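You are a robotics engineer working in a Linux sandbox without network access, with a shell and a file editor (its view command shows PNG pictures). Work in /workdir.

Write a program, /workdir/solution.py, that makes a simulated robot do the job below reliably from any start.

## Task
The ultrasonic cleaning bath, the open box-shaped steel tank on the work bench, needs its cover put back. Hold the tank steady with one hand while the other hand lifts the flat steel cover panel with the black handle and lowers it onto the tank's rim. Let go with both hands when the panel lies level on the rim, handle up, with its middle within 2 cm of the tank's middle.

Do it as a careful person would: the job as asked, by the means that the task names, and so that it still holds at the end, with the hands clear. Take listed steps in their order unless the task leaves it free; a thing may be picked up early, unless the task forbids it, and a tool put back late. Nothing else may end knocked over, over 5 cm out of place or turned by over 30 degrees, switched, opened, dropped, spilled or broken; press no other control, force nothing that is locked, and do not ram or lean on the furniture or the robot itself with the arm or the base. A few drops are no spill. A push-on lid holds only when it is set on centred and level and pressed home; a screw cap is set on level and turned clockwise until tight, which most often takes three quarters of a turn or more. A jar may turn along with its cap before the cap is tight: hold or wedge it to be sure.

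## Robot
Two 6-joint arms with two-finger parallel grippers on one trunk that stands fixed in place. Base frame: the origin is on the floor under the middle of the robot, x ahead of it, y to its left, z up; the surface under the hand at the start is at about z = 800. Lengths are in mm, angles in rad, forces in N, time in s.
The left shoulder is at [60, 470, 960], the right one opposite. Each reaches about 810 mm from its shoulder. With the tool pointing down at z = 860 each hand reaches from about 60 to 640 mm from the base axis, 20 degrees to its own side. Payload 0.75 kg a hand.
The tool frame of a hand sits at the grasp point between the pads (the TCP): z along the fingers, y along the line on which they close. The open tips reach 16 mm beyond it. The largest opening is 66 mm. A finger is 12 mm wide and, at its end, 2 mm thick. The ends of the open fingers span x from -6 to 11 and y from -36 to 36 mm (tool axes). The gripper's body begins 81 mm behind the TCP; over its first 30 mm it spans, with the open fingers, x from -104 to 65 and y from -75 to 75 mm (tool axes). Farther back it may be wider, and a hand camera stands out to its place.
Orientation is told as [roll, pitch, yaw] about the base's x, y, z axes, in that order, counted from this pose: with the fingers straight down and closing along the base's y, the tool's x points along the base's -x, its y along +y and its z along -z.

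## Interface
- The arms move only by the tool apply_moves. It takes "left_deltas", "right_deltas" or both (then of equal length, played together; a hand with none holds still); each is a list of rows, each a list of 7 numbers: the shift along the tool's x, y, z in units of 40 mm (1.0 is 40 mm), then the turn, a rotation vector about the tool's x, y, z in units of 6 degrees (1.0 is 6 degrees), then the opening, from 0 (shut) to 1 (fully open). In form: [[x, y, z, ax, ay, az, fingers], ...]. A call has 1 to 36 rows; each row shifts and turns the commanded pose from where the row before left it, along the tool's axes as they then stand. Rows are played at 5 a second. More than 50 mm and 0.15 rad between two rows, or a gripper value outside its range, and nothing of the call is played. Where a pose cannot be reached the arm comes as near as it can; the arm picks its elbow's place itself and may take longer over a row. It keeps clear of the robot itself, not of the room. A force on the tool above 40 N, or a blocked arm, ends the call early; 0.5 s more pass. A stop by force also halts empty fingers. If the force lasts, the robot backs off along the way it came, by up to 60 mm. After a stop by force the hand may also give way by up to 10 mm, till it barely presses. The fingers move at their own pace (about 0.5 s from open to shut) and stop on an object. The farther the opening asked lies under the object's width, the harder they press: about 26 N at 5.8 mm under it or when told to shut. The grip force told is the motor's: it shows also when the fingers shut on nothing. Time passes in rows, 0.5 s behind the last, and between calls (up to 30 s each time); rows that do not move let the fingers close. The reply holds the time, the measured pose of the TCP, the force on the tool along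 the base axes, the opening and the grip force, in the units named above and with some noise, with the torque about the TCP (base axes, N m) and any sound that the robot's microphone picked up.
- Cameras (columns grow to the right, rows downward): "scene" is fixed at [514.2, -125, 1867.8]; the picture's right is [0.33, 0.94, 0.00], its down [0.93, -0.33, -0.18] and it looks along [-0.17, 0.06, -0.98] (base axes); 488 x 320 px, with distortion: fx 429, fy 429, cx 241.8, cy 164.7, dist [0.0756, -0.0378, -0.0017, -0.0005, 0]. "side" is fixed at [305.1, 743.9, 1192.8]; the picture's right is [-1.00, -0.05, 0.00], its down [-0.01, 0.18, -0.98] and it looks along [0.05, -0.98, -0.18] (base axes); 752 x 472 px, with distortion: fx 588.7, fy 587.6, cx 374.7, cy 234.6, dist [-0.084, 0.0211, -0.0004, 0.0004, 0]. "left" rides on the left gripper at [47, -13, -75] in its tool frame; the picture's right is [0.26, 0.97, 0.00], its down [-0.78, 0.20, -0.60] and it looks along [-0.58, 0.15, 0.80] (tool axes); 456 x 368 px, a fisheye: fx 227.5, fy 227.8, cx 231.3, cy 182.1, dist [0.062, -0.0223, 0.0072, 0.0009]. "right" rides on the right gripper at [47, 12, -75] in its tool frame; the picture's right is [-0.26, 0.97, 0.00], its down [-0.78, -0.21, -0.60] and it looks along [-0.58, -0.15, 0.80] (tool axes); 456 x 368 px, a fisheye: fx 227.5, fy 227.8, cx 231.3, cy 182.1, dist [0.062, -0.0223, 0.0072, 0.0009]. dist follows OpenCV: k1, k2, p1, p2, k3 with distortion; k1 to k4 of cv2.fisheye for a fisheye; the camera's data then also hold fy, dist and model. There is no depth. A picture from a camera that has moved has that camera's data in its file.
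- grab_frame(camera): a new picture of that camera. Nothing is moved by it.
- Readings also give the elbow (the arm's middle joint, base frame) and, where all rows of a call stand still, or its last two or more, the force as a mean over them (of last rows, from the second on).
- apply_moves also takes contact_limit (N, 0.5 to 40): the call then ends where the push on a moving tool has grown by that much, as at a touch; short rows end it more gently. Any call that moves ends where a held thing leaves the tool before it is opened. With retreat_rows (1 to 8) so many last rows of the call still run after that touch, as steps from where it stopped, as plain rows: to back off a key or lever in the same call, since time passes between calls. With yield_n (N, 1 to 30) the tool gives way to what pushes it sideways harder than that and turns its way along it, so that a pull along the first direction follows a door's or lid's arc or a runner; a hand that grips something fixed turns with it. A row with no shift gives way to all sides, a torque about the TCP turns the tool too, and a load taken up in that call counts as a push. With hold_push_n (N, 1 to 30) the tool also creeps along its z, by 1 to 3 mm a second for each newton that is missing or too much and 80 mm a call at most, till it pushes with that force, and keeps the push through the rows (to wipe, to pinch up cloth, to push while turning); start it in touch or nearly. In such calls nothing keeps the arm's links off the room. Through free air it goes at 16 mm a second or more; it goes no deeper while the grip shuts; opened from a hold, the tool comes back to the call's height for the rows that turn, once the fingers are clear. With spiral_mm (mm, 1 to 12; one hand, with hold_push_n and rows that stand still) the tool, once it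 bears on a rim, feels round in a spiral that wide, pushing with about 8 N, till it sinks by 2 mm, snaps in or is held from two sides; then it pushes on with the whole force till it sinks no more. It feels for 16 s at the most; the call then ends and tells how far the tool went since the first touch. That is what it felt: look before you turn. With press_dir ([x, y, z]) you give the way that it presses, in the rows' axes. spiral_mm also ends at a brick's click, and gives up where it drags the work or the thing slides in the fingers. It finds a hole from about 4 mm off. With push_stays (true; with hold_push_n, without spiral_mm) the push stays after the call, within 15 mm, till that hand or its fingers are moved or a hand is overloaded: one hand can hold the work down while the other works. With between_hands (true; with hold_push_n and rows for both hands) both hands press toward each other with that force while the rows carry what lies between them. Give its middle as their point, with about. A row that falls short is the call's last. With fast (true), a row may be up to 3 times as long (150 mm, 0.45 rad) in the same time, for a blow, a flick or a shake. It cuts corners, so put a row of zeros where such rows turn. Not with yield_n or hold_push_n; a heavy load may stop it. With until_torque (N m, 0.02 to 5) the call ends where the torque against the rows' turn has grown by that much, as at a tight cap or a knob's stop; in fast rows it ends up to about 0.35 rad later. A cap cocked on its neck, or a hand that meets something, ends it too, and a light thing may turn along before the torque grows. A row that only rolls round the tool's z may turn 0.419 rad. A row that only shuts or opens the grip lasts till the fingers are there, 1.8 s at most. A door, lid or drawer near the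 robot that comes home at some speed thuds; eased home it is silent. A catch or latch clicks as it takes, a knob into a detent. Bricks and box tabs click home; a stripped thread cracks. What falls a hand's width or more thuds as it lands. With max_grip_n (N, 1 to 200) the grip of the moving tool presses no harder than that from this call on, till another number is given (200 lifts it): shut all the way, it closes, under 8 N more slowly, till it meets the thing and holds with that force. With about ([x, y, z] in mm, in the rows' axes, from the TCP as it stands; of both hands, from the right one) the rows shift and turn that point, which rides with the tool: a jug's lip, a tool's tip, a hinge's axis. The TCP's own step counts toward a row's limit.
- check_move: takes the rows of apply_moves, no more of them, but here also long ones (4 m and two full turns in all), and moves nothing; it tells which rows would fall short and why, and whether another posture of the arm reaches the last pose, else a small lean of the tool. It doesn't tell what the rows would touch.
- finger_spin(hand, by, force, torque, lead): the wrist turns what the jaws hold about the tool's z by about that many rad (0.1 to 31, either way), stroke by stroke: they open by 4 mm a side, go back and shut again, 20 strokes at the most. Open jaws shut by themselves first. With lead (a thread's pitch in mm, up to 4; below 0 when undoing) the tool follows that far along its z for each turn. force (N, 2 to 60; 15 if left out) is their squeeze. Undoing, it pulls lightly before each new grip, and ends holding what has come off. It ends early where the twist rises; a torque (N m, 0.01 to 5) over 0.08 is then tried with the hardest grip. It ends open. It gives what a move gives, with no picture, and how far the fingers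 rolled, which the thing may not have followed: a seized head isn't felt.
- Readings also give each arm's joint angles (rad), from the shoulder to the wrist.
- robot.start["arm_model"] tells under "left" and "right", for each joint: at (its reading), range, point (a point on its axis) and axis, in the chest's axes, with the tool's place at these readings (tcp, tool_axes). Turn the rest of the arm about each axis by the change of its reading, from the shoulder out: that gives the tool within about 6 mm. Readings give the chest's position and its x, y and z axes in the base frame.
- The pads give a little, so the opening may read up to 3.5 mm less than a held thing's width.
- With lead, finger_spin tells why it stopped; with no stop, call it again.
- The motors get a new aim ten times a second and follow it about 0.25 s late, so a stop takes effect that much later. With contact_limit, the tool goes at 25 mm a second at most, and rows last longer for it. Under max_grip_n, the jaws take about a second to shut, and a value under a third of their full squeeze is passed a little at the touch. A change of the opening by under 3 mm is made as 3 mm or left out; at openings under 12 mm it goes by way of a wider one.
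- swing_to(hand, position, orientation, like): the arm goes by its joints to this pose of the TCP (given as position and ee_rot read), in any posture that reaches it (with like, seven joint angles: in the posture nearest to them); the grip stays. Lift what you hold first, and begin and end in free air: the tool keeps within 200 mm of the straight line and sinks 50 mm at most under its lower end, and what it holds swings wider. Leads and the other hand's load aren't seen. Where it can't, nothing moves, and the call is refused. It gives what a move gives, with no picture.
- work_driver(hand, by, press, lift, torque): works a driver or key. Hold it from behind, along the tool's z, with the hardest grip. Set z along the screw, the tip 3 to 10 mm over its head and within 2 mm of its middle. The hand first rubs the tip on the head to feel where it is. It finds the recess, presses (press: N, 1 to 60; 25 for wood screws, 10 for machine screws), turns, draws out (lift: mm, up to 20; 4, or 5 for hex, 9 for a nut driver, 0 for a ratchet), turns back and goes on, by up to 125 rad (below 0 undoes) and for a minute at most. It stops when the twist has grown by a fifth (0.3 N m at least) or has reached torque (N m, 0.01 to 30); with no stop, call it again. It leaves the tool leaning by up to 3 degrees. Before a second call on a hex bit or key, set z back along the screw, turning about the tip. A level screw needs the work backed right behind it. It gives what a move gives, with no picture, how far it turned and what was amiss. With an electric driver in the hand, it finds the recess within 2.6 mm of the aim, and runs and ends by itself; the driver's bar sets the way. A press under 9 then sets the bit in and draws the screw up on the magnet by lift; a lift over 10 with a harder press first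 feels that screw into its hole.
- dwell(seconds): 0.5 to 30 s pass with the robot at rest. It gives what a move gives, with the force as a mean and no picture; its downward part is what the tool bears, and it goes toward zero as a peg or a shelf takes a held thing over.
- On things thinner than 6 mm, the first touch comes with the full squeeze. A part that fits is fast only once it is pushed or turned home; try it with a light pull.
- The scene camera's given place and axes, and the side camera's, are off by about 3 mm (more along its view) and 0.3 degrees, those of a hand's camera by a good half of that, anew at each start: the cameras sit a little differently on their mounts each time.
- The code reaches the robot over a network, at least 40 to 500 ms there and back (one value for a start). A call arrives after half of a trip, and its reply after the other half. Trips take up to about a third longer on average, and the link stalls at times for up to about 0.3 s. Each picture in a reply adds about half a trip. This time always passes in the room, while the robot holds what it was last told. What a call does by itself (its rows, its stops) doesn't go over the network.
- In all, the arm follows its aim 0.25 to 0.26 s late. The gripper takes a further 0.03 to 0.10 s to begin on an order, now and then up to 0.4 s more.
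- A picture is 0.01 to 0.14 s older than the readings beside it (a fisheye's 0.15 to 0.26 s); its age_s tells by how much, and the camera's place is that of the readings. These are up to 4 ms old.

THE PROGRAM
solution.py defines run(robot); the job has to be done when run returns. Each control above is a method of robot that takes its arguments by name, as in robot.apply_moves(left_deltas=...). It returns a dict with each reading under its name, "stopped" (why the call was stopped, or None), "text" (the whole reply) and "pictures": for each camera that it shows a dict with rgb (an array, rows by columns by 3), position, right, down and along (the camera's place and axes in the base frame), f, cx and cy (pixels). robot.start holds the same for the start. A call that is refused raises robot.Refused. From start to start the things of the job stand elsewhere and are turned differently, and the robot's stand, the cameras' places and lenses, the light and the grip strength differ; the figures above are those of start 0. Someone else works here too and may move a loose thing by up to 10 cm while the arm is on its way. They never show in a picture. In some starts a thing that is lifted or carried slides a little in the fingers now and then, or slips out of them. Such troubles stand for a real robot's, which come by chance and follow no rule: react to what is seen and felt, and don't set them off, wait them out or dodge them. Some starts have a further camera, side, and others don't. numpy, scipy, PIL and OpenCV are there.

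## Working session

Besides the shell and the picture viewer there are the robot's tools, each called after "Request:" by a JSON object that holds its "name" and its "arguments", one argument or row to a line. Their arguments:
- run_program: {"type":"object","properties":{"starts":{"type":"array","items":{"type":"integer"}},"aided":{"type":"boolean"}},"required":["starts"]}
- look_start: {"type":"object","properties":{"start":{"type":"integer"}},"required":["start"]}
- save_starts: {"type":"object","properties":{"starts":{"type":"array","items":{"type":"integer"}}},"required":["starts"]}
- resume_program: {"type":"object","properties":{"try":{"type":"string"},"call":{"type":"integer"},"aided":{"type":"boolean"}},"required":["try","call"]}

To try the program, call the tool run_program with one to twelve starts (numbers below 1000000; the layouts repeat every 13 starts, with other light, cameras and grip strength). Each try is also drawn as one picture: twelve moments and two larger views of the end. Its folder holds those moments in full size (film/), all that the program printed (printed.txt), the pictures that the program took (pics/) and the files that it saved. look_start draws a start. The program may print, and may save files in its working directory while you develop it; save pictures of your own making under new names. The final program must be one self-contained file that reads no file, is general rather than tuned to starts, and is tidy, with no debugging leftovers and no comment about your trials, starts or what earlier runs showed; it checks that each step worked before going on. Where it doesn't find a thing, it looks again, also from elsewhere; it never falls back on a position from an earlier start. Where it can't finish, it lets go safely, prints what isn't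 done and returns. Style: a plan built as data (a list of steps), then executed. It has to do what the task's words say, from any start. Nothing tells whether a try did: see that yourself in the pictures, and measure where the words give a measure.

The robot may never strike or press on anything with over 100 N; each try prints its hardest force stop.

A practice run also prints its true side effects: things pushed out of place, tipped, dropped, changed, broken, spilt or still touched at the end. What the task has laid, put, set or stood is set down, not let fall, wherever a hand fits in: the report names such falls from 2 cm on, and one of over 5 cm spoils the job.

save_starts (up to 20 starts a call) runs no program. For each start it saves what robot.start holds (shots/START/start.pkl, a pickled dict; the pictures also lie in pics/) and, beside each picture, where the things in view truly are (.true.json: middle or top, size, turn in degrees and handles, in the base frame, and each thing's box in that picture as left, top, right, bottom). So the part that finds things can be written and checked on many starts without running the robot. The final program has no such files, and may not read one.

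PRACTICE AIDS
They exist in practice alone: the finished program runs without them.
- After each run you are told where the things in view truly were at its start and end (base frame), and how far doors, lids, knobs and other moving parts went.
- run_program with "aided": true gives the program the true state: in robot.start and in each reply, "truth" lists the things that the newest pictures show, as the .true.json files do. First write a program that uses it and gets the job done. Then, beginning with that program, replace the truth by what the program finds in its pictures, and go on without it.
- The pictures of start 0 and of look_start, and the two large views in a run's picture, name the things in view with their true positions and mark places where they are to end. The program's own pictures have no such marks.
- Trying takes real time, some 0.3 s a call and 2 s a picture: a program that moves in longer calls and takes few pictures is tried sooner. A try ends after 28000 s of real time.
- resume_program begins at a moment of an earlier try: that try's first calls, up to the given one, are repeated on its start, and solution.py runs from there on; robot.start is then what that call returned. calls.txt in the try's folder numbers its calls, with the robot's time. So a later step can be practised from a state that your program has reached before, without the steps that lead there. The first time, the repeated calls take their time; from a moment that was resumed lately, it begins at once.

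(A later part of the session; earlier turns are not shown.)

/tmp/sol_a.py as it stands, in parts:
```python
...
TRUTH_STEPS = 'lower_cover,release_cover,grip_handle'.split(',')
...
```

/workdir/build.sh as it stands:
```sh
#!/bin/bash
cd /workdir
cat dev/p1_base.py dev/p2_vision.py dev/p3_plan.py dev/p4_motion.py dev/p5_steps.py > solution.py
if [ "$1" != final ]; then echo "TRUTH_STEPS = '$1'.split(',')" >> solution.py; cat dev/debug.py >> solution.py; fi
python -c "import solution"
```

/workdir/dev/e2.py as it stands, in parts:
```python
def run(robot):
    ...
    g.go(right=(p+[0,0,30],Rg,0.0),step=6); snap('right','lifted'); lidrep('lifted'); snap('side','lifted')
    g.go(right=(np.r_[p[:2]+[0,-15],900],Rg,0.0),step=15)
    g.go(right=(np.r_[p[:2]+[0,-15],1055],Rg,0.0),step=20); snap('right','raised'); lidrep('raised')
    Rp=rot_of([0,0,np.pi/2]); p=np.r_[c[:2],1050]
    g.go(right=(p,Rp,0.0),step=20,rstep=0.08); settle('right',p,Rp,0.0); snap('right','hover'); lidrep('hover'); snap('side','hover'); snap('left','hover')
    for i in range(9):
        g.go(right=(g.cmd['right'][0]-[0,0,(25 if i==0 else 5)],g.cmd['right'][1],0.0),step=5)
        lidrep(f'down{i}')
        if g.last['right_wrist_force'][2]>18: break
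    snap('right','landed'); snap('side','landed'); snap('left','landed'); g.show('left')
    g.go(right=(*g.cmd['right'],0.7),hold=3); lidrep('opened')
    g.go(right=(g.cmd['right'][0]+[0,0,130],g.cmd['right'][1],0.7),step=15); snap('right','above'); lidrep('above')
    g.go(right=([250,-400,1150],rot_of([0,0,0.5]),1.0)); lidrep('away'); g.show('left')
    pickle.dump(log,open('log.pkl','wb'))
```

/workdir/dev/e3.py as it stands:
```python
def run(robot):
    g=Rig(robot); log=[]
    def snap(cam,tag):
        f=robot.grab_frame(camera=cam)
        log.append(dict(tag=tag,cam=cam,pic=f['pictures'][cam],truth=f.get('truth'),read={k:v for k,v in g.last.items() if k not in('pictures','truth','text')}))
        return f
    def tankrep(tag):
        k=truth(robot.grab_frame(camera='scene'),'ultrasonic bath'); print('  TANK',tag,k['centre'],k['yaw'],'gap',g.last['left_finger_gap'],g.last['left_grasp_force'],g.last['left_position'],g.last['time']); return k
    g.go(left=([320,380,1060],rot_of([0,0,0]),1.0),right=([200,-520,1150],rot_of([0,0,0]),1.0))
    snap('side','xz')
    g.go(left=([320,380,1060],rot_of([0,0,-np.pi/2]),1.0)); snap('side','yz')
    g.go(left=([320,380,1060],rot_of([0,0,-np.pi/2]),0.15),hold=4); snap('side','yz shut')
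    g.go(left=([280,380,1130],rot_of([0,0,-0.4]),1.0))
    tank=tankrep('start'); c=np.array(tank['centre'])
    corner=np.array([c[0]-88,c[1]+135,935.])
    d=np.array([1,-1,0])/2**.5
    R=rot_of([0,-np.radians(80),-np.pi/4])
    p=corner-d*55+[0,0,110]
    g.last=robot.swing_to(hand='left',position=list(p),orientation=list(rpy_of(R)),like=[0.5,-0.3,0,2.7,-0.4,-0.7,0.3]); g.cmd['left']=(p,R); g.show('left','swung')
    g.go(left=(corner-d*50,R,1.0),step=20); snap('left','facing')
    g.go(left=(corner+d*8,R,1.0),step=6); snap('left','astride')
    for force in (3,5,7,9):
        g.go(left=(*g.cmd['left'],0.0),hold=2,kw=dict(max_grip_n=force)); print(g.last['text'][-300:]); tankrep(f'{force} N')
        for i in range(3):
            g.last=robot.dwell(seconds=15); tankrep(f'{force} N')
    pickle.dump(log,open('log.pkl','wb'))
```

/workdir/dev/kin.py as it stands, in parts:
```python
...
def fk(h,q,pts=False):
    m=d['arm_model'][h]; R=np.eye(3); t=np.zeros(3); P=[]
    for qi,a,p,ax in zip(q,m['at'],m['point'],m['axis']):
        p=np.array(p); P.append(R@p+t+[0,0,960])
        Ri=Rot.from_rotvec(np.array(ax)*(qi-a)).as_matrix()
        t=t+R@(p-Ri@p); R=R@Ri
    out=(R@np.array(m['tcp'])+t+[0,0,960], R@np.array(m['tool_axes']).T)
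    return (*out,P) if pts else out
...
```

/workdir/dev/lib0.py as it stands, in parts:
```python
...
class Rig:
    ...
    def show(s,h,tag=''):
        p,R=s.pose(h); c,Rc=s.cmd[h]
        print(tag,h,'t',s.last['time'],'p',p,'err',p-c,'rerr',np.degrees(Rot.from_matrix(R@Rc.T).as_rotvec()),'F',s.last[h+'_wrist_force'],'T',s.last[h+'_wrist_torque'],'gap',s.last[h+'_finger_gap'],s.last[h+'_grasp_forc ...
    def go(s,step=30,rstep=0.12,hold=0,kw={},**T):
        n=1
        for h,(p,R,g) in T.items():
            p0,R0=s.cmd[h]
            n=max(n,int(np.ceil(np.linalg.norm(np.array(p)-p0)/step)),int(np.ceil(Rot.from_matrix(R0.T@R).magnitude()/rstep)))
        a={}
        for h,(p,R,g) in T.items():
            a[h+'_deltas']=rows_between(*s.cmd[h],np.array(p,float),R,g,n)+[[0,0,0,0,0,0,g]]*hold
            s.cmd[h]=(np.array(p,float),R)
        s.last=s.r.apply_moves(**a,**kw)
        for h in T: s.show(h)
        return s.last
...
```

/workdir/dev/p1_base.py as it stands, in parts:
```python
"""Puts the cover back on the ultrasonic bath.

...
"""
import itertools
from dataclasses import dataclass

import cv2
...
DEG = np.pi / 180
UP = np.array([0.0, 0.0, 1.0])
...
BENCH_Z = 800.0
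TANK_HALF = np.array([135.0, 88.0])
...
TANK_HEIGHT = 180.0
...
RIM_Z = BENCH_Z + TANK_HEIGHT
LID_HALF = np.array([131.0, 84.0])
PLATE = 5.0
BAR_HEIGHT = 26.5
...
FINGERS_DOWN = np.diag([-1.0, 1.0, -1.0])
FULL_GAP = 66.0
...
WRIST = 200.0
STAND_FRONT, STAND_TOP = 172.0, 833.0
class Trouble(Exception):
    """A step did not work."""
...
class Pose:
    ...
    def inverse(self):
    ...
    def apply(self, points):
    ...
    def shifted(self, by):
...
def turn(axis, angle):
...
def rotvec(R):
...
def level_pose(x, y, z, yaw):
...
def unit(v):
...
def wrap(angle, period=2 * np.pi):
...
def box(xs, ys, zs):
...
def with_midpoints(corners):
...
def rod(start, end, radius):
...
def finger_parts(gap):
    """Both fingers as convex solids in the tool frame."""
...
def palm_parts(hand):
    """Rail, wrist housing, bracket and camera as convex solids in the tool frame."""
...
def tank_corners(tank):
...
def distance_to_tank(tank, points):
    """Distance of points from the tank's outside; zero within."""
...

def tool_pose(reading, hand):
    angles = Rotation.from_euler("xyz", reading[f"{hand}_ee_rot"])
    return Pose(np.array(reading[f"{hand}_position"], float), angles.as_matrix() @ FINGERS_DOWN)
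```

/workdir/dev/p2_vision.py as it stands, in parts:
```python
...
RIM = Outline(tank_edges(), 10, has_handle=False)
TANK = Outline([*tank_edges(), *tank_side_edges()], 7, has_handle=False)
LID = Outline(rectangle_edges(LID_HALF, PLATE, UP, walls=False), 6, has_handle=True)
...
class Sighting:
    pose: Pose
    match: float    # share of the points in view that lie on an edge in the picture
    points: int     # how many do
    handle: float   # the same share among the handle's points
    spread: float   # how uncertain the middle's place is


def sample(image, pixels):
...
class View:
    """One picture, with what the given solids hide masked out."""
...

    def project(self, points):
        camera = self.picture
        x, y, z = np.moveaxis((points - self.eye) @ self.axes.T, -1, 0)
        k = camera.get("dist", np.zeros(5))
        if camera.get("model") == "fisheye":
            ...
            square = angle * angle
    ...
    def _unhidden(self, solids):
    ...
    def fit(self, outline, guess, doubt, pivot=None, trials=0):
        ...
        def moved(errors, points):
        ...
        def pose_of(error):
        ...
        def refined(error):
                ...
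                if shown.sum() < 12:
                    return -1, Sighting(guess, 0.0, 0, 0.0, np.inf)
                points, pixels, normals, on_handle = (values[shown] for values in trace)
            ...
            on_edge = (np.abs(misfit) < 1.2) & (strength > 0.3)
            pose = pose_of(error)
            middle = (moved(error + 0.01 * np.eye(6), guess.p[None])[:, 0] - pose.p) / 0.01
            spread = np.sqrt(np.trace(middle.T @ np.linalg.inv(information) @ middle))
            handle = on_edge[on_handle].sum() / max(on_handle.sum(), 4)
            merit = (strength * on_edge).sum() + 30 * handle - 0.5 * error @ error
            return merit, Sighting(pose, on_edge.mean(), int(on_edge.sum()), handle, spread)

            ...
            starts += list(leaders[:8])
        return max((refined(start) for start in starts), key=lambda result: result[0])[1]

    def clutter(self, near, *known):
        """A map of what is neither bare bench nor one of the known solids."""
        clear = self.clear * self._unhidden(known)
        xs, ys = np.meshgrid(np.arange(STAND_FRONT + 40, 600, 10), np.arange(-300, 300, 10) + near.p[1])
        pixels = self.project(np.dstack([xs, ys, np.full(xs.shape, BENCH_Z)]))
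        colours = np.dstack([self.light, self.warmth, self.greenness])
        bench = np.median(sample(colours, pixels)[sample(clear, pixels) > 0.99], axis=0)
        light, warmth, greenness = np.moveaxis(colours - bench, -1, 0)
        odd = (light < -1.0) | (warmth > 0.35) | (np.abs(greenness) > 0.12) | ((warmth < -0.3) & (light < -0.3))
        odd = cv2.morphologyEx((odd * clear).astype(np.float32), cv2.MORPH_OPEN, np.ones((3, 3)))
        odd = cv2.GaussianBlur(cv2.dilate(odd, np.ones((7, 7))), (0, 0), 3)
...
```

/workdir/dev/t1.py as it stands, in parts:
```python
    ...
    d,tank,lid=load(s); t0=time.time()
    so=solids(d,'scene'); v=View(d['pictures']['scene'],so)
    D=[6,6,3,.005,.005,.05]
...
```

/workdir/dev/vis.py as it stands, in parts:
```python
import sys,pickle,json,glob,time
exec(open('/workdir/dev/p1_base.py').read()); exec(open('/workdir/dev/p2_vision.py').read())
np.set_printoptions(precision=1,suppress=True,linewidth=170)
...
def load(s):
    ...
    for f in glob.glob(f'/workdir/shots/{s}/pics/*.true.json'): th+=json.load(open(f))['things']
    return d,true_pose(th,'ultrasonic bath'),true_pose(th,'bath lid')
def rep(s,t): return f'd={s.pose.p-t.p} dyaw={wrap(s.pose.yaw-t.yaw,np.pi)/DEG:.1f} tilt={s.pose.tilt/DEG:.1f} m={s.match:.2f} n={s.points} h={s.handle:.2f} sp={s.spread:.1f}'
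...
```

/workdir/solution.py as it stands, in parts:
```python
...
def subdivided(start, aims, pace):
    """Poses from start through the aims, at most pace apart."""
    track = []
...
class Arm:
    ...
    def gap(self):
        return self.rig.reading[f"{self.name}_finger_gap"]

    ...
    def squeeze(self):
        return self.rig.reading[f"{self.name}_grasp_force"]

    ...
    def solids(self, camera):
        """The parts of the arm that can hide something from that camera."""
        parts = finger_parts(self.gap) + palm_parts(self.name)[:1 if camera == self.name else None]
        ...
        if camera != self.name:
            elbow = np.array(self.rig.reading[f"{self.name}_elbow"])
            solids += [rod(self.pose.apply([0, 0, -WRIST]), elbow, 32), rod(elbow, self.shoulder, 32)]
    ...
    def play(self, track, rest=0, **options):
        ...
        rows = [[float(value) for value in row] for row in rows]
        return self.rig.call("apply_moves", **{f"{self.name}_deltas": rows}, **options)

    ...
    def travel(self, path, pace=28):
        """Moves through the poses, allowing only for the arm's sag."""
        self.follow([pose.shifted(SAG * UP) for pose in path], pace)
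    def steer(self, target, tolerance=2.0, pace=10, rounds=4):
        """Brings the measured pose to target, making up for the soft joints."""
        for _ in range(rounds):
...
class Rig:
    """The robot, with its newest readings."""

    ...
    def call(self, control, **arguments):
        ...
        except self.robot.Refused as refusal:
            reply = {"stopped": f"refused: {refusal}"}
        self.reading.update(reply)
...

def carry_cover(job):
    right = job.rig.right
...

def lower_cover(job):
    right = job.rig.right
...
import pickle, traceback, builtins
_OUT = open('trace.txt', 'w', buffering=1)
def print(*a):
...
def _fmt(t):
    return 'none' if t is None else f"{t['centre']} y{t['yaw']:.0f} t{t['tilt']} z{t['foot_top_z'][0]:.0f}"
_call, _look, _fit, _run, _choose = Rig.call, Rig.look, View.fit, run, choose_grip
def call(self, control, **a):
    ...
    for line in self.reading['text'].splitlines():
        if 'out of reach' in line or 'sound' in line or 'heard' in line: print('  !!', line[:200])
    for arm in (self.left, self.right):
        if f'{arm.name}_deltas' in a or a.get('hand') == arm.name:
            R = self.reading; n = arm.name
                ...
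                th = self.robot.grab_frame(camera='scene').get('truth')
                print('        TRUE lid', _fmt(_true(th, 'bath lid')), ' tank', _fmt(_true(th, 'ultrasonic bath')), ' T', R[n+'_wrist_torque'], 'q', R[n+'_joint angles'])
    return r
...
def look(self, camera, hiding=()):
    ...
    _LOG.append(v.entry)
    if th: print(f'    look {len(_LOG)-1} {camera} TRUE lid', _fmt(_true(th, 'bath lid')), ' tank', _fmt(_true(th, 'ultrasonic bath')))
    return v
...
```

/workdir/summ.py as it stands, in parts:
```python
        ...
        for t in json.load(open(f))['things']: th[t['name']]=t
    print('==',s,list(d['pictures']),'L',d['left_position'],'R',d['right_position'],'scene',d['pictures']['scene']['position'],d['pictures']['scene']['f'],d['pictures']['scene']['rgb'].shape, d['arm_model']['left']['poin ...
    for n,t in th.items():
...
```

```bash
cd /workdir && cp -r dev /tmp/dev_backup1 && python - <<'EOF'
import re
p='dev/p1_base.py'; s=open(p).read()
s=s.replace('''import itertools
from dataclasses import dataclass
''','''import copy
import itertools
from collections import namedtuple
from dataclasses import dataclass
''')
s=s.replace('''def tool_pose(reading, hand):''','''def on_rim(lid):
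    return lid.p[2] > BENCH_Z + TANK_HEIGHT / 2


def tool_pose(reading, hand):''')
open(p,'w').write(s)

p='dev/p2_vision.py'; s=open(p).read()
s=s.replace('''    match: float    # share of the points in view that lie on an edge in the picture
    points: int     # how many do
    handle: float   # the same share among the handle's points
    spread: float   # how uncertain the middle's place is
''','''    shown: int = 0          # how many of the outline's points are in view
    match: float = 0.0      # the share of them that lie on an edge in the picture
    handle: float = 0.0     # the same share among the handle's points
    merit: float = -np.inf
''')
s=s.replace('''                    return -1, Sighting(guess, 0.0, 0, 0.0, np.inf)''','''                    return Sighting(guess)''')
s=s.replace('''            pose = pose_of(error)
            middle = (moved(error + 0.01 * np.eye(6), guess.p[None])[:, 0] - pose.p) / 0.01
            spread = np.sqrt(np.trace(middle.T @ np.linalg.inv(information) @ middle))
''','')
s=s.replace('''            return merit, Sighting(pose, on_edge.mean(), int(on_edge.sum()), handle, spread)''','''            return Sighting(pose_of(error), len(points), on_edge.mean(), handle, merit)''')
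s=s.replace('''        return max((refined(start) for start in starts), key=lambda result: result[0])[1]''','''        return max(map(refined, starts), key=lambda sighting: sighting.merit)''')
s=s.replace('''    def project(self, points):''','''    def behind(self, *solids):
        """The same view with these solids masked out as well."""
        view = copy.copy(self)
        view.clear = self.clear * self._unhidden(solids)
        return view

    def project(self, points):''')
s=s.replace('''    def clutter(self, near, *known):
        """A map of what is neither bare bench nor one of the known solids."""
        clear = self.clear * self._unhidden(known)
''','''    def clutter(self, near):
        """A function that tells how surely points are seen against something other than bare bench."""
        clear = self.clear
''')
s=s.replace('''        clear = self.clear
        xs, ys''','''        xs, ys''').replace("[sample(clear, pixels) > 0.99]","[sample(self.clear, pixels) > 0.99]").replace("(odd * clear)","(odd * self.clear)")
open(p,'w').write(s)
EOF
cat > dev/p3_plan.py <<'EOF'

# ------------------------------------------------------- choosing the grip

ARM_SPAN = 605.0        # shoulder to wrist, with the elbow straight
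EASY_SPAN = 562.0       # beyond this the elbow's friction swamps the force reading
LONGEST_SPAN = 590.0
CARRY_Z = RIM_Z + 55
HOVER = 28.0
OFF_BAR = 20.0          # how far back the fingers are clear of the handle
STAND = box((-250, STAND_FRONT + 40), (-620, 620), (BENCH_Z - 20, STAND_TOP))
LID_SOLID = box(LID_HALF[:1] * [-1, 1], LID_HALF[1:] * [-1, 1], (0, BAR_HEIGHT))
PALM_POINTS = np.unique(np.vstack([with_midpoints(part) for part in palm_parts("right")]), axis=0)

Posture = namedtuple("Posture", "span bend forearm_roll hand_roll forearm")
Route = namedtuple("Route", "cost grip lid seat")


def roll_along(start, end, axis):
    """The angle from start to end about axis, kept continuous back from the last pose of a route."""
    angles = np.arctan2((np.cross(start, end) * axis).sum(-1), (start * end).sum(-1))
    return np.unwrap(angles[..., ::-1])[..., ::-1]


def posture(shoulder, positions, rotations):
    """How the arm stands along routes of tool poses."""
    across, along = rotations[..., 1], rotations[..., 2]
    reach = positions - WRIST * along - shoulder
    span = np.linalg.norm(reach, axis=-1)
    heading = np.arctan2(reach[..., 1], reach[..., 0])
    slope = np.arcsin(reach[..., 2] / span) - np.arccos(np.minimum(span / ARM_SPAN, 1))
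    forearm = np.stack([np.cos(slope) * np.cos(heading), np.cos(slope) * np.sin(heading), np.sin(slope)], axis=-1)
    elbow_axis = np.stack([-np.sin(heading), np.cos(heading), 0 * heading], axis=-1)
    wrist_axis = unit(np.cross(forearm, along))
    bend = np.arccos(np.clip((forearm * along).sum(-1), -1, 1))
    return Posture(span, bend, roll_along(elbow_axis, wrist_axis, forearm), roll_along(wrist_axis, across, along), forearm)


@dataclass(frozen=True)
class Grip:
    """The hand on the handle: leaning along the bar, rolled about it, and set off from its middle."""
    lean: float
    roll: float
    offset: float

    @property
    def retreat(self):
        """The way off the bar, in the cover's frame."""
        return turn([1, 0, 0], self.roll) @ UP

    @property
    def tool(self):
        """The tool's pose in the cover's frame."""
        R = turn([1, 0, 0], self.roll) @ turn([0, 1, 0], -self.lean) @ FINGERS_DOWN
        return Pose(np.array([self.offset, 0, BAR_HEIGHT]) + 6 * self.retreat, R)

    @property
    def gap(self):
        """The widest useful opening at which the lower finger still clears the plate."""
        room = self.tool.apply(finger_parts(0)[0][:4] * [[1, 0, 1]])[:, 2].min() - PLATE - 2.5
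        return float(np.clip(2 * (room / max(abs(np.sin(self.roll)), 0.01) - 2), 0, 48))

    def backed(self, lid, distance):
        return lid @ self.tool.shifted(distance * self.retreat)


GRIPS = [grip for grip in itertools.starmap(Grip, itertools.product(
             np.arange(4, 59, 3) * DEG, np.arange(-48, 19, 3) * DEG, (0, -6, -12, -18)))
         if grip.gap >= 22 and grip.tool.apply(PALM_POINTS)[:, 2].min() > PLATE + 9]


def seat_on(tank, shoulder):
    """The cover's pose on the rim, with its x pointing away from the shoulder."""
    away = (tank.p - shoulder) @ tank.R[:, 0] > 0
    return level_pose(*tank.p[:2], RIM_Z, tank.yaw + (0 if away else np.pi))


def bearing(shoulder, pose):
    """The pose's yaw, unwrapped about the arm's heading towards it."""
    heading = np.arctan2(*(pose.p - shoulder)[1::-1])
    return heading + wrap(pose.yaw - heading)


def lift_path(lid, tank):
    """The cover's poses from where it lies up to carrying height, drawing away from the tank's wall."""
    if on_rim(lid):
        aside = -30 * lid.R[:, 0]
    else:
        edge = lid.apply(LID.points)
        room = distance_to_tank(tank, edge)
        nearest = tank.inverse().apply(edge[room.argmin()])[:2]
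        wall = np.argmax(np.abs(nearest) - TANK_HALF)
        aside = tank.R[:, wall] * np.sign(nearest[wall]) * max(0, 45 - room.min())
    return [lid.shifted(aside / 3 + 20 * UP), lid.shifted(aside + 55 * UP),
            level_pose(*(lid.p + aside)[:2], CARRY_Z, lid.yaw)]


def carry_path(start, end, shoulder):
    """The cover's poses at carrying height from above start to above end."""
    first, last = bearing(shoulder, start), bearing(shoulder, end)
    return [level_pose(*(start.p + share * (end.p - start.p))[:2], CARRY_Z, first + share * (last - first))
            for share in np.linspace(0, 1, 11)[1:]]


def just_before(seat, shoulder):
    return seat.shifted(-30 * unit(seat.p - shoulder))


def choose_route(lid, tank, shoulder, clutter):
    """The cheapest grip that clears the surroundings, with the cover's poses at both ends of its way.

    Where no such grip reaches the tank's middle, the way ends on the rim short of it;
    there the hand is free to take a grip that does.
    """
    in_lid, turns = np.array([g.tool.p for g in GRIPS]), np.array([g.tool.R for g in GRIPS])
    retreats = np.array([g.retreat for g in GRIPS])
    awkwardness = np.array([(g.lean / (45 * DEG)) ** 4 + (g.roll / (30 * DEG)) ** 2 + (g.offset / 12) ** 2 for g in GRIPS])

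    def tools(poses, back=0.0):
        positions = np.stack([pose.apply(in_lid + back * retreats) for pose in poses], axis=1)
        return positions, np.stack([pose.R @ turns for pose in poses], axis=1)

    def short_of(values, least, scale):
        return (np.maximum(least - values, 0).reshape(len(GRIPS), -1).max(axis=1) / scale) ** 2

    def strain(poses):
        arm = posture(shoulder, *tools(poses))
        return (short_of(-arm.span, -EASY_SPAN, 9) + short_of(arm.span, 190, 10)
                + short_of(arm.bend, 0.45, 0.1) + short_of(-arm.bend, -1.85, 0.08)
                + short_of(-abs(arm.forearm_roll), -2.5, 0.06) + short_of(-abs(arm.hand_roll), -2.6, 0.05))

    def crowding(pose, back, room):
        positions, rotations = tools([pose], back)
        wrist = positions - WRIST * rotations[..., 2]
        bones = wrist - posture(shoulder, positions, rotations).forearm * np.array([[40], [90], [140]])
        forearm = (bones[:, :, None] + box(*[(-25, 25)] * 3)).reshape(len(GRIPS), -1, 3)
        points = np.concatenate([PALM_POINTS @ rotations[:, 0].transpose(0, 2, 1) + positions, forearm], axis=1)
        over_stand = np.hypot(np.maximum(points[..., 0] - STAND_FRONT, 0), np.maximum(points[..., 2] - STAND_TOP, 0))
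        beyond_lid = (np.abs(pose.inverse().apply(points)[..., :2]) > LID_HALF - 10).any(axis=-1)
        among_things = clutter(points) * beyond_lid * (points[..., 2] < RIM_Z + 20)
        return (short_of(over_stand, 30, 6) + short_of(distance_to_tank(tank, points), room, 5)
                + 60 * among_things.max(axis=1) ** 2)

    middle = seat_on(tank, shoulder)
    routes = []
    for start in (lid, lid @ level_pose(0, 0, 0, np.pi)):
        low, over, high = lift_path(start, tank)
        rising = [start.shifted(-10 * UP), low, over, high.shifted((over.p - high.p) / 2), high]
        at_start = awkwardness if on_rim(lid) else awkwardness + crowding(start, 0, 24) + crowding(over, OFF_BAR, 35)
        for shortfall, penalty in ((0, 0), (40, 7), (75, 9))[:1 if on_rim(lid) else None]:
            seat = middle.shifted(-shortfall * middle.R[:, 0])
            way = [*rising, *carry_path(high, just_before(seat, shoulder), shoulder), seat.shifted(HOVER * UP)]
            cost = at_start + strain(way) + penalty
            routes.append(Route(cost.min(), GRIPS[cost.argmin()], start, seat))
    return min(routes, key=lambda route: route.cost)

EOF
cat > dev/p4_motion.py <<'EOF'

# ------------------------------------------------------------------ motion

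ROWS_PER_CALL = 32
SAG = 7.0
FREE_Z = 1110.0


def subdivided(start, aims, pace):
    """Poses from start through the aims, at most pace apart."""
    track = []
    for aim in aims:
        change = rotvec(aim.R @ start.R.T)
        count = int(np.ceil(max(np.linalg.norm(aim.p - start.p), 250 * np.linalg.norm(change), 1e-6) / pace))
        track += [Pose(start.p + share * (aim.p - start.p), turn(change, share) @ start.R)
                  for share in np.arange(1, count + 1) / count]
        start = aim
    return track


class Arm:
    """One arm: its readings, what it was last told, and its way back out from among things."""

    def __init__(self, rig, name):
        self.rig, self.name = rig, name
        self.shoulder = np.add(rig.reading["chest position"], rig.reading["arm_model"][name]["point"][1])
        self.command = self.pose
        self.wanted_gap = FULL_GAP
        self.way_out = []

    @property
    def pose(self):
        return tool_pose(self.rig.reading, self.name)

    @property
    def gap(self):
        return self.rig.reading[f"{self.name}_finger_gap"]

    @property
    def squeeze(self):
        return self.rig.reading[f"{self.name}_grasp_force"]

    def span(self, pose):
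        return np.linalg.norm(pose.apply([0, 0, -WRIST]) - self.shoulder)

    def drawn_in(self, pose, span):
        """The pose, shifted level towards the shoulder as far as this span demands."""
        reach = pose.apply([0, 0, -WRIST]) - self.shoulder
        excess = np.linalg.norm(reach[:2]) - np.sqrt(max(span ** 2 - reach[2] ** 2, 0))
        return pose.shifted(-max(excess, 0) * unit(reach * [1, 1, 0]))

    def aloft(self, pose):
        """The pose, raised into free air and within easy reach."""
        return self.drawn_in(pose.shifted(max(FREE_Z - pose.p[2], 0) * UP), 510)

    def solids(self, camera):
        """The parts of the arm that can hide something from that camera."""
        parts = finger_parts(self.gap) + palm_parts(self.name)[:1 if camera == self.name else None]
        solids = [self.pose.apply(part) for part in parts]
        if camera != self.name:
            elbow = np.array(self.rig.reading[f"{self.name}_elbow"])
            solids += [rod(self.pose.apply([0, 0, -WRIST]), elbow, 32), rod(elbow, self.shoulder, 32)]
        return solids

    def order(self, control, **arguments):
        """Calls a control that moves this arm; raises Trouble unless it ran to its end."""
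        stopped = self.rig.call(control, **arguments)
        if stopped:
            self.command = self.pose
            raise Trouble(f"the {self.name} arm stopped ({stopped})")

    def play(self, track, rest, **options):
        """Plays the poses as rows, then rests for so many rows."""
        opening = float(np.clip(self.wanted_gap / FULL_GAP, 0, 1))
        rows = []
        for pose in track + [track[-1] if track else self.command] * rest:
            step = self.command.inverse() @ pose
            rows.append([*(step.p / 40).tolist(), *(rotvec(step.R) / (6 * DEG)).tolist(), opening])
            self.command = pose
        self.order("apply_moves", **{f"{self.name}_deltas": rows}, **options)

    def follow(self, aims, pace):
        track = subdivided(self.command, [self.drawn_in(aim, LONGEST_SPAN) for aim in aims], pace)
        while track:
            part, track = track[:ROWS_PER_CALL], track[ROWS_PER_CALL:]
            self.play(part, rest=0 if track else 1)

    def travel(self, path, pace=28):
        """Moves through the poses, allowing only for the arm's sag."""
        self.follow([pose.shifted(SAG * UP) for pose in path], pace)

    def miss(self, target):
        """How far the measured pose is from target, a turn counting as it would 120 mm away."""
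        return max(np.linalg.norm(target.p - self.pose.p), 120 * np.linalg.norm(rotvec(target.R @ self.pose.R.T)))

    def steer(self, target, tolerance=2.0, pace=10, rounds=4):
        """Brings the measured pose to target, making up for the soft joints."""
        for _ in range(rounds):
            if self.miss(target) < tolerance:
                return
            lag = self.command.p - self.pose.p
            lag *= min(1, 28 / (np.linalg.norm(lag) + 1e-9))
            self.follow([Pose(target.p + lag, target.R @ self.pose.R.T @ self.command.R)], pace)

    def swing(self, pose, like=None):
        """Goes to the pose by the joints; unless told otherwise, with the elbow up and the wrist bent down."""
        if like is None:
            arm = posture(self.shoulder, pose.p[None], pose.R[None])
            heading = np.arctan2(arm.forearm[0, 1], arm.forearm[0, 0])
            like = (heading, 0, 0, 1.6, arm.forearm_roll[0], arm.bend[0], arm.hand_roll[0])
        angles = Rotation.from_matrix(pose.R @ FINGERS_DOWN).as_euler("xyz")
        self.command = pose
        self.order("swing_to", hand=self.name, position=pose.p.tolist(), orientation=angles.tolist(),
                   like=[float(angle) for angle in like])

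    def set_gap(self, gap, rest=4, **options):
        self.wanted_gap = gap
        self.play([], rest, **options)

    def back_out(self):
        """Follows the way out, opening wider as it goes."""
        while self.way_out:
            target = self.way_out.pop(0)
            self.steer(target, tolerance=max(3.5, self.miss(target) / 6), pace=max(5, self.miss(target) / 6))
            self.wanted_gap += 8


class Rig:
    """The robot, with its newest readings."""

    def __init__(self, robot):
        self.robot = robot
        self.reading = dict(robot.start)
        self.left, self.right = Arm(self, "left"), Arm(self, "right")

    def call(self, control, **arguments):
        """Calls a control; returns why it did not run to its end, or None."""
        try:
            reply = getattr(self.robot, control)(**arguments)
        except self.robot.Refused as refusal:
            return f"refused: {refusal}"
        self.reading.update(reply)
        return reply["stopped"] or ("out of reach" if "out of reach" in reply["text"] else None)

    def look(self, camera):
        picture = self.robot.grab_frame(camera=camera)["pictures"][camera]
        return View(picture, self.left.solids(camera) + self.right.solids(camera))

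EOF
cat > dev/p5_steps.py <<'EOF'

# ----------------------------------------------------------------- finding

WORK_AREA = (230, 680, -560, 420)
LEFT_PARKED = Pose(np.array([280.0, 380, 1130]), turn(UP, -0.4) @ FINGERS_DOWN)
RIGHT_PARKED = Pose(np.array([200.0, -520, 1150]), FINGERS_DOWN)
LOOKOUTS = [("scene", RIGHT_PARKED), ("scene", RIGHT_PARKED),
            ("right", Pose(np.array([280.0, -330, 1120]), FINGERS_DOWN)),
            ("right", Pose(np.array([300.0, -120, 1150]), turn(UP, 0.5) @ FINGERS_DOWN))]

# How far a guess may be off: three shifts and three turns.
SCENE_DOUBT = (6, 6, 3, 0.005, 0.005, 0.05)
FIRST_DOUBT = (9, 9, 8, 0.05, 0.05, 0.05)
NEXT_DOUBT = (3, 3, 3, 0.015, 0.015, 0.015)
CARRIED_DOUBT = (4, 4, 4, 0.04, 0.04, 0.04)

Find = namedtuple("Find", "pose camera view")


def flex_point(arm):
    """The point about which the hand truly stands turned from its reading."""
    return arm.pose.apply([0, 0, -WRIST / 2])


def levelled(pose, pivot, z):
    """Where a thing that lies level at height z is, if a camera that is turned about pivot shows it at pose."""
    R = turn(unit(np.cross(pose.R[:, 2], UP)), pose.tilt)
    return level_pose(*(pivot + R @ (pose.p - pivot))[:2], z, Pose(pose.p, R @ pose.R).yaw)


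def search(rig, outline, places):
    """Looks for a thing from one lookout after another. A place is a height and the solids that may hide it there."""
    for camera, lookout in LOOKOUTS:
        if rig.right.miss(lookout) > 20:
            rig.right.travel([lookout], pace=35)
        whole = rig.look(camera)
        finds = []
        for z, solids in places:
            view = whole.behind(*solids)
            for guess in view.search(outline, z, WORK_AREA):
                pivot = guess.p if camera == "scene" else flex_point(rig.right)
                seen = (view.fit(outline, guess, SCENE_DOUBT) if camera == "scene"
                        else view.fit(outline, guess, FIRST_DOUBT, pivot, trials=2000))
                sure = seen.match > 0.6 and seen.handle > 0.8 if outline.has_handle else seen.match > 0.8
                if sure and seen.shown >= 60:
                    finds.append((seen.merit, Find(levelled(seen.pose, pivot, z), camera, view)))
        if finds:
            return max(finds, key=lambda pair: pair[0])[1]
    raise Trouble("it is not in sight")


def confirm_place(rig, outline, find, solids=()):
    """Makes sure that what the scene camera found has not been moved since."""
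    if find.camera == "scene":
        seen = rig.look("scene").behind(*solids).fit(outline, find.pose, SCENE_DOUBT)
        if seen.shown >= 40 and (seen.match < 0.55 or np.linalg.norm((seen.pose.p - find.pose.p)[:2]) > 9):
            raise Trouble("it has been moved")


def see_from_hand(arm, outline, guess, doubt):
    """The thing's pose in the frame of that arm's readings."""
    for _ in range(2):
        seen = arm.rig.look(arm.name).fit(outline, guess, doubt, flex_point(arm), trials=4000)
        if seen.match >= 0.6 and (seen.handle >= 0.4 or not outline.has_handle):
            return seen.pose
        doubt = 1.5 * np.array(doubt)
    raise Trouble("the hand's camera does not show it where it should be")


# ------------------------------------------------------------------- steps

HOLD_POSTURE = (0.5, -0.3, 0, 2.7, -0.4, -0.7, 0.3)
HOLD_FORCE = 8.0
SEAT_TOLERANCE = 12.0
ATTEMPTS = 8


@dataclass
class Job:
    rig: Rig
    tank: Find = None
    lid: Find = None
    grip: Grip = None
    source: Pose = None     # where the cover is taken up, as the right arm reads it
    seat: Pose = None       # where it is to be set down, likewise
    in_hand: Pose = None    # its pose in the right tool's frame


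def holds_tank(job):
    left = job.rig.left
    return left.wanted_gap < FULL_GAP and left.squeeze > 2.5


def holds_cover(job):
    right = job.rig.right
    return right.wanted_gap == 0 and 3.5 < right.gap < 13


def cover_offset(job):
    return np.linalg.norm((job.lid.pose.p - job.tank.pose.p)[:2])


def cover_is_seated(job):
    return (job.lid is not None and on_rim(job.lid.pose) and cover_offset(job) < SEAT_TOLERANCE
            and abs(wrap(job.lid.pose.yaw - job.tank.pose.yaw, np.pi)) < 7 * DEG)


def find_tank(job):
    if job.tank is None:
        job.rig.left.travel([LEFT_PARKED], pace=35)
    job.tank = search(job.rig, RIM, [(BENCH_Z, [])])


def corner_hold(tank):
    """The left tool's pose astride the corner nearest to it, and the way in, both in the tank's frame."""
    signs = np.sign(tank.R[:, :2].T @ [-1, 1, 0])
    inward = unit(np.append(-signs, 0))
    R = turn(UP, np.arctan2(inward[1], inward[0])) @ turn([0, 1, 0], -80 * DEG) @ FINGERS_DOWN
    return Pose(np.append(signs * TANK_HALF, TANK_HEIGHT - 45) + 4 * inward, R), inward


def hold_tank(job):
    left, tank = job.rig.left, job.tank.pose
    hold, inward = corner_hold(tank)
    above, before = tank @ hold.shifted(-60 * inward + 130 * UP), tank @ hold.shifted(-55 * inward)
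    left.swing(above, HOLD_POSTURE)
    confirm_place(job.rig, RIM, job.tank)
    left.way_out = [above]
    left.travel([before], pace=20)
    seen = see_from_hand(left, TANK, tank, FIRST_DOUBT)
    left.way_out.insert(0, seen @ hold.shifted(-50 * inward))
    left.steer(seen @ hold.shifted(-20 * inward), tolerance=3)
    seen = see_from_hand(left, TANK, seen, NEXT_DOUBT)
    left.steer(seen @ hold, pace=6)
    left.set_gap(26, rest=8, max_grip_n=HOLD_FORCE)
    if not holds_tank(job):
        raise Trouble("the fingers did not meet its corner")
    held = job.rig.look("scene").fit(RIM, tank, SCENE_DOUBT)
    if held.match > 0.8:
        job.tank = job.tank._replace(pose=levelled(held.pose, held.pose.p, BENCH_Z))


def keep_hold(job):
    left = job.rig.left
    if not holds_tank(job):
        left.set_gap(20, rest=8, max_grip_n=HOLD_FORCE)
    if not holds_tank(job):
        raise Trouble("the left hand has lost the tank")


def find_cover(job):
    job.lid = search(job.rig, LID, [(BENCH_Z, [tank_corners(job.tank.pose)]), (RIM_Z, [])])


def off_the_bar(job, tool, lid):
    return [tool.shifted(distance * lid.R @ job.grip.retreat + 2 * UP) for distance in (8, 16, 28)]


def reach_handle(job):
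    right, tank, lid = job.rig.right, job.tank.pose, job.lid.pose
    clutter = job.lid.view.behind(STAND, tank_corners(tank), lid.apply(LID_SOLID)).clutter(lid)
    cost, grip, lid, seat = choose_route(lid, tank, right.shoulder, clutter)
    if cost > 80:
        raise Trouble("there is no safe grip on it")
    job.grip = grip
    over = grip.backed(lift_path(lid, tank)[1], OFF_BAR)
    hiding = [] if on_rim(lid) else [tank_corners(tank)]
    right.swing(right.aloft(over))
    confirm_place(job.rig, LID, job.lid, hiding)
    right.wanted_gap = grip.gap + 14
    right.travel([over], pace=20)
    confirm_place(job.rig, LID, job.lid, hiding)
    seen = see_from_hand(right, LID, lid, FIRST_DOUBT)
    right.way_out = [] if on_rim(lid) else [over]
    right.steer(grip.backed(seen.shifted(8 * UP), OFF_BAR), tolerance=3)
    seen = see_from_hand(right, LID, seen, NEXT_DOUBT)
    right.wanted_gap = grip.gap
    right.steer(grip.backed(seen, OFF_BAR), tolerance=3, pace=6)
    right.way_out[:0] = off_the_bar(job, grip.backed(seen, 0), seen)
    right.steer(grip.backed(seen, 4), pace=6)
    seen = see_from_hand(right, LID, seen, NEXT_DOUBT)
    right.steer(grip.backed(seen, 0), pace=4, rounds=2)
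    if right.miss(grip.backed(seen, 0)) > 7:
        raise Trouble("the fingers did not get astride the handle")
    job.source = seen
    job.seat = seen @ lid.inverse() @ seat if on_rim(lid) else seat


def grip_handle(job):
    right = job.rig.right
    keep_hold(job)
    right.set_gap(0, rest=5)
    job.in_hand = right.pose.inverse() @ job.source
    if not holds_cover(job):
        raise Trouble("the fingers missed it")


def carried(job):
    """The cover's pose as the right arm reads it."""
    return job.rig.right.pose @ job.in_hand


def tool_for(job, lid):
    return lid @ job.in_hand.inverse()


def check_carried(job):
    """Makes sure that both hands still hold, and sees how the cover sits in the fingers."""
    right = job.rig.right
    if not holds_cover(job):
        raise Trouble("it slipped out of the fingers")
    keep_hold(job)
    try:
        job.in_hand = right.pose.inverse() @ see_from_hand(right, LID, carried(job), CARRIED_DOUBT)
    except Trouble:
        print("The cover is still in the fingers, but their camera does not show how it sits.")


def lift_cover(job):
    right = job.rig.right
    low, over, high = lift_path(job.source, job.tank.pose)
    right.steer(tool_for(job, low), tolerance=6, pace=6, rounds=2)
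    check_carried(job)
    right.way_out = []
    right.travel([tool_for(job, over), tool_for(job, high)], pace=18)
    check_carried(job)
    right.steer(tool_for(job, high), tolerance=6, rounds=2)
    if carried(job).p[2] < CARRY_Z - 15:
        raise Trouble("it did not come up high enough")


def carry_to(job, place):
    right = job.rig.right
    path = carry_path(carried(job), place, right.shoulder)
    right.travel([tool_for(job, pose.shifted(6 * UP)) for pose in path], pace=18)


def carry_cover(job):
    right = job.rig.right
    carry_to(job, just_before(job.seat, right.shoulder))
    hover = job.seat.shifted(HOVER * UP)
    for _ in range(3):
        check_carried(job)
        if right.miss(tool_for(job, hover)) < 5:
            return
        right.steer(tool_for(job, hover), tolerance=3)
    if right.miss(tool_for(job, hover)) > 15:
        raise Trouble("it did not get over its seat")


def lower_cover(job):
    """Lowers the cover until it is borne and the hand sinks no further, then takes the push off."""
    right = job.rig.right
    right.follow([right.command.shifted((right.pose.p[2] - 12 - right.command.p[2]) * UP)], pace=5)
    heights = [np.inf, np.inf, right.pose.p[2]]
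    while heights[-3] - heights[-1] > 3 or right.command.p[2] > heights[-1] - 9:
        if len(heights) > 20:
            raise Trouble("it met nothing below")
        right.follow([right.command.shifted(-5 * UP)], pace=5)
        heights.append(right.pose.p[2])
    right.follow([right.pose], pace=5)
    right.way_out = off_the_bar(job, right.pose, carried(job))


def withdraw_right(job):
    right = job.rig.right
    if right.wanted_gap == 0:
        right.set_gap(job.grip.gap)
    right.back_out()
    if right.miss(RIGHT_PARKED) > 20:
        right.steer(right.aloft(right.pose), tolerance=15, pace=18, rounds=2)
        right.swing(RIGHT_PARKED)
    if right.wanted_gap < FULL_GAP:
        right.set_gap(FULL_GAP)


def check_cover(job):
    find_cover(job)
    if not on_rim(job.lid.pose):
        raise Trouble("it lies on the bench")
    if not cover_is_seated(job):
        raise Trouble(f"it lies askew, {cover_offset(job):.0f} mm off the tank's middle")


def withdraw_left(job):
    left = job.rig.left
    if left.wanted_gap < FULL_GAP:
        left.set_gap(FULL_GAP, rest=6)
    left.back_out()


def put_cover_down(job):
    """Sets the cover on the rim if that will bear it, or else back where it was taken up."""
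    right, lid = job.rig.right, carried(job)
    over_rim = job.seat.inverse() @ lid
    if not (abs(over_rim.p[:2]) < (85, 25)).all() or abs(over_rim.yaw) > 20 * DEG:
        low, over, high = lift_path(job.source, job.tank.pose)
        if np.linalg.norm((lid.p - high.p)[:2]) > 50:
            carry_to(job, high)
        if carried(job).p[2] > over.p[2]:
            right.travel([tool_for(job, over)], pace=18)
        right.steer(tool_for(job, low), tolerance=4)
    lower_cover(job)


# -------------------------------------------------------------------- plan

Step = namedtuple("Step", "aim action skip_if", defaults=[lambda job: False])

PLAN = [
    Step("find the tank", find_tank, skip_if=holds_tank),
    Step("take hold of the tank", hold_tank, skip_if=holds_tank),
    Step("find the cover", find_cover),
    Step("reach the cover's handle", reach_handle, skip_if=cover_is_seated),
    Step("grip the handle", grip_handle, skip_if=cover_is_seated),
    Step("lift the cover", lift_cover, skip_if=cover_is_seated),
    Step("carry the cover over the tank", carry_cover, skip_if=cover_is_seated),
    Step("lower the cover onto the rim", lower_cover, skip_if=cover_is_seated),
    Step("let go of the cover", withdraw_right),
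    Step("confirm that the cover is seated", check_cover),
    Step("let go of the tank", withdraw_left),
    Step("confirm that the cover has stayed seated", check_cover),
]

RECOVERY = [
    Step("put the cover down", put_cover_down, skip_if=lambda job: not holds_cover(job)),
    Step("take the right hand away", withdraw_right),
    Step("take the left hand away", withdraw_left, skip_if=holds_tank),
]

GIVING_UP = [
    Step("let go of the tank", withdraw_left),
]


def execute(steps, job):
    """Does the steps in order; returns the one that failed, or None."""
    for step in steps:
        try:
            if not step.skip_if(job):
                step.action(job)
        except Trouble as trouble:
            print(f"Could not {step.aim}: {trouble}.")
            return step
    return None


def run(robot):
    job = Job(Rig(robot))
    for _ in range(ATTEMPTS):
        failed = execute(PLAN, job)
        if failed is None:
            print(f"Done: the cover lies on the rim, {cover_offset(job):.0f} mm from the tank's middle.")
            return
        if not any(execute(RECOVERY, job) is None for _ in range(3)):
            break
    execute(GIVING_UP, job)
    print("Not done:", "; ".join(step.aim for step in PLAN[PLAN.index(failed):]) + ".")
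EOF
cat > dev/debug.py <<'EOF'

# ---- development wrapper
import pickle, traceback, builtins
_OUT = open('trace.txt', 'w', buffering=1)
def print(*a):
    builtins.print(*a, file=_OUT)
    if not str(a[0]).startswith((' ', 'STEP')): builtins.print(*a)
np.set_printoptions(precision=1, suppress=True, linewidth=200)
_LOG = []
_STEP = ['']
def _true(things, name):
    for t in things or []:
        if t['name'] == name: return t
def _fmt(t):
    return 'none' if t is None else f"{t['centre']} y{t['yaw']:.0f} t{t['tilt']} z{t['foot_top_z'][0]:.0f}"
_call, _look, _fit, _run, _choose = Rig.call, Rig.look, View.fit, run, choose_route
def call(self, control, **a):
    r = _call(self, control, **a)
    for line in self.reading['text'].splitlines():
        if 'out of reach' in line or 'sound' in line or 'heard' in line: print('  !!', line[:200])
    for arm in (self.left, self.right):
        if f'{arm.name}_deltas' in a or a.get('hand') == arm.name:
            R = self.reading; n = arm.name; F = np.array(R[n+'_wrist_force'])
            print(f"  {_STEP[0][:10]:10s} {n[0]} t{R['time']:.0f} n{len(a.get(n+'_deltas',[]))} p{arm.pose.p} lag{arm.command.p-arm.pose.p} {rotvec(arm.command.R@arm.pose.R.T)/DEG} F{F} |{np.linalg.norm(F):.0f}| sp{arm.span(arm.pose):.0f} g{arm.gap}/{arm.squeeze} L{self.left.gap}/{self.left.squeeze}", r or '')
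            if _STEP[0] in TRUTH_STEPS and 'truth' in self.robot.start:
                th = self.robot.grab_frame(camera='scene').get('truth')
                print('        TRUE lid', _fmt(_true(th, 'bath lid')), ' tank', _fmt(_true(th, 'ultrasonic bath')), ' T', R[n+'_wrist_torque'], 'q', R[n+'_joint angles'])
    return r
class _Spy:
    def __init__(s, robot): s._r = robot; s.frame = None
    def __getattr__(s, k): return getattr(s._r, k)
    def grab_frame(s, camera): s.frame = s._r.grab_frame(camera=camera); return s.frame
def look(self, camera):
    v = _look(self, camera); th = self.robot.frame.get('truth')
    v.entry = dict(tag=_STEP[0], cam=camera, pic=v.picture, truth=th, hiding=[], fits=[], read={k: x for k, x in self.reading.items() if k not in ('pictures', 'truth', 'text')})
    _LOG.append(v.entry)
    if th: print(f'    look {len(_LOG)-1} {camera} TRUE lid', _fmt(_true(th, 'bath lid')), ' tank', _fmt(_true(th, 'ultrasonic bath')))
    return v
def fit(self, outline, guess, doubt, pivot=None, trials=0):
    s = _fit(self, outline, guess, doubt, pivot, trials)
    name = 'LID' if outline is LID else 'RIM' if outline is RIM else 'TANK'
    self.entry['fits'].append(dict(outline=name, guess=(guess.p, guess.R), pose=(s.pose.p, s.pose.R), match=s.match, shown=s.shown, handle=s.handle, merit=s.merit, doubt=doubt))
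    if s.match > 0.8 or s.handle > 0.8 or not _STEP[0].startswith(('find', 'check')):
        print(f"    fit {len(_LOG)-1} {self.entry['cam']} {name} p{s.pose.p} y{s.pose.yaw/DEG:.1f} up{s.pose.R[:2,2]/DEG} d{s.pose.p-guess.p} m{s.match:.2f} n{s.shown} h{s.handle:.2f} M{s.merit:.0f}")
    return s
def choose_route(*a):
    r = _choose(*a); g = r.grip
    print(f'    grip cost {r.cost:.1f} lean {g.lean/DEG:.0f} roll {g.roll/DEG:.0f} off {g.offset} gap {g.gap:.0f} yaw {r.lid.yaw/DEG:.0f} seat {r.seat.p}'); return r
Rig.call, Rig.look, View.fit = call, look, fit
def _named(f):
    def g(job):
        _STEP[0] = f.__name__; print('STEP', f.__name__); _JOB[:] = [job]; f(job)
        if f.__name__ == 'carry_cover' and 'hover' in TRUTH_STEPS: _STEP[0] = 'hover'; job.rig.look('scene'); job.rig.look('left')
        if f.__name__ in ('lower_cover', 'carry_cover'):
            l = carried(job); print('  AT', f.__name__, l.p, f'{l.yaw/DEG:.1f}', l.R[:2, 2]/DEG, 'seat', job.seat.p, f'{job.seat.yaw/DEG:.1f}')
    g.__name__ = f.__name__; g.__doc__ = f.__doc__
    return g
_JOB = []
def run(robot):
    for L in (PLAN, RECOVERY, GIVING_UP):
        for i, s in enumerate(L): L[i] = s._replace(action=_named(s.action))
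    try: _run(_Spy(robot))
    except Exception: print(traceback.format_exc())
    pickle.dump(_LOG, open('log.pkl', 'wb'))
EOF
./build.sh hover
cat > dev/t3.py <<'EOF'
exec(open('/workdir/dev/vis.py').read())
S=np.array([60,-470,960.]); ims=[]
def show(s,lid,tank,cl):
    t0=time.time()
    c,g,l,seat=choose_route(lid,tank,S,cl)
    T=seat.shifted(HOVER*UP)@g.tool; T0=l@g.tool
    a=[x[0] for x in posture(S,T.p[None],T.R[None])]; b=[x[0] for x in posture(S,T0.p[None],T0.R[None])]
    print(s,f'cost {c:.1f} short {np.linalg.norm((seat.p-tank.p)[:2]):.0f} lean {g.lean/DEG:.0f} roll {g.roll/DEG:.0f} off {g.offset} gap {g.gap:.0f} yaw {l.yaw/DEG:.0f} palm {g.tool.apply(PALM_POINTS)[:,2].min()-PLATE:.0f} | hover span {a[0]:.0f} bend {a[1]:.2f} | pick span {b[0]:.0f} bend {b[1]:.2f} q4 {b[2]:.2f} q6 {b[3]:.2f} tankclr {distance_to_tank(tank,T0.apply(PALM_POINTS)).min():.0f}  {time.time()-t0:.1f}s')
    return seat
for s in map(int,sys.argv[1:]):
    d,tank,lid=load(s)
    v=View(d['pictures']['scene'],solids(d,'scene')+[tank_corners(tank),STAND,lid.apply(LID_SOLID)])
    cl=v.clutter(lid)
    seat=show(s,lid,tank,cl)
    if s in (0,2,3,7): show('   rim',seat,tank,cl)
EOF
python dev/t3.py $(seq 0 12)
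```

```text
0 cost 10.8 short 75 lean 31 roll -15 off -6 gap 43 yaw 88 palm 54 | hover span 571 bend 1.12 | pick span 260 bend 0.48 q4 1.20 q6 -2.43 tankclr 227  0.4s
   rim cost 2.3 short 0 lean 46 roll -30 off -6 gap 27 yaw 90 palm 23 | hover span 562 bend 0.66 | pick span 498 bend 0.47 q4 0.53 q6 -1.33 tankclr 35  0.1s
1 cost 2.7 short 0 lean 52 roll -21 off -6 gap 37 yaw 7 palm 21 | hover span 566 bend 0.72 | pick span 432 bend 0.80 q4 -1.42 q6 1.69 tankclr 29  0.4s
2 cost 1.1 short 0 lean 40 roll -18 off 0 gap 37 yaw -8 palm 41 | hover span 565 bend 0.92 | pick span 411 bend 0.85 q4 -1.06 q6 1.55 tankclr 57  0.3s
   rim cost 1.1 short 0 lean 40 roll -18 off 0 gap 37 yaw 90 palm 41 | hover span 565 bend 0.92 | pick span 554 bend 0.83 q4 0.33 q6 -0.97 tankclr 46  0.1s
3 cost 10.8 short 0 lean 58 roll -24 off -18 gap 36 yaw -3 palm 10 | hover span 579 bend 0.66 | pick span 461 bend 1.20 q4 -1.21 q6 1.78 tankclr 21  0.3s
   rim cost 7.7 short 0 lean 52 roll -33 off -18 gap 27 yaw 90 palm 12 | hover span 576 bend 0.59 | pick span 568 bend 0.51 q4 0.39 q6 -1.15 tankclr 17  0.1s
4 cost 2.3 short 0 lean 43 roll -36 off 0 gap 24 yaw -8 palm 17 | hover span 562 bend 0.62 | pick span 428 bend 1.24 q4 -0.99 q6 1.52 tankclr 43  0.3s
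5 cost 1.1 short 0 lean 40 roll -18 off 0 gap 37 yaw -5 palm 41 | hover span 565 bend 0.92 | pick span 343 bend 0.95 q4 -1.00 q6 1.83 tankclr 65  0.3s
6 cost 10.1 short 75 lean 34 roll -15 off 0 gap 43 yaw 91 palm 50 | hover span 568 bend 1.06 | pick span 272 bend 0.49 q4 1.31 q6 -2.48 tankclr 195  0.3s
7 cost 7.6 short 0 lean 55 roll -30 off -18 gap 30 yaw -11 palm 12 | hover span 570 bend 0.65 | pick span 446 bend 1.24 q4 -1.16 q6 1.71 tankclr 26  0.3s
   rim cost 4.9 short 0 lean 46 roll -39 off -12 gap 24 yaw 90 palm 9 | hover span 572 bend 0.59 | pick span 563 bend 0.50 q4 0.27 q6 -1.16 tankclr 14  0.1s
8 cost 1.1 short 0 lean 40 roll -18 off 0 gap 37 yaw 8 palm 41 | hover span 565 bend 0.92 | pick span 357 bend 0.77 q4 -1.17 q6 1.66 tankclr 32  0.3s
9 cost 11.0 short 75 lean 49 roll -15 off -6 gap 47 yaw 6 palm 27 | hover span 564 bend 0.84 | pick span 467 bend 0.84 q4 -1.20 q6 1.61 tankclr 23  0.4s
10 cost 4.9 short 0 lean 46 roll -39 off -12 gap 24 yaw 13 palm 9 | hover span 572 bend 0.59 | pick span 394 bend 1.05 q4 -1.30 q6 1.52 tankclr 44  0.3s
11 cost 7.7 short 0 lean 49 roll -36 off -18 gap 25 yaw 15 palm 11 | hover span 576 bend 0.59 | pick span 456 bend 0.94 q4 -1.36 q6 1.39 tankclr 30  0.3s
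12 cost 9.0 short 0 lean 55 roll -12 off -6 gap 48 yaw -71 palm 17 | hover span 574 bend 0.83 | pick span 431 bend 1.53 q4 -0.68 q6 2.34 tankclr 57  0.3s
```

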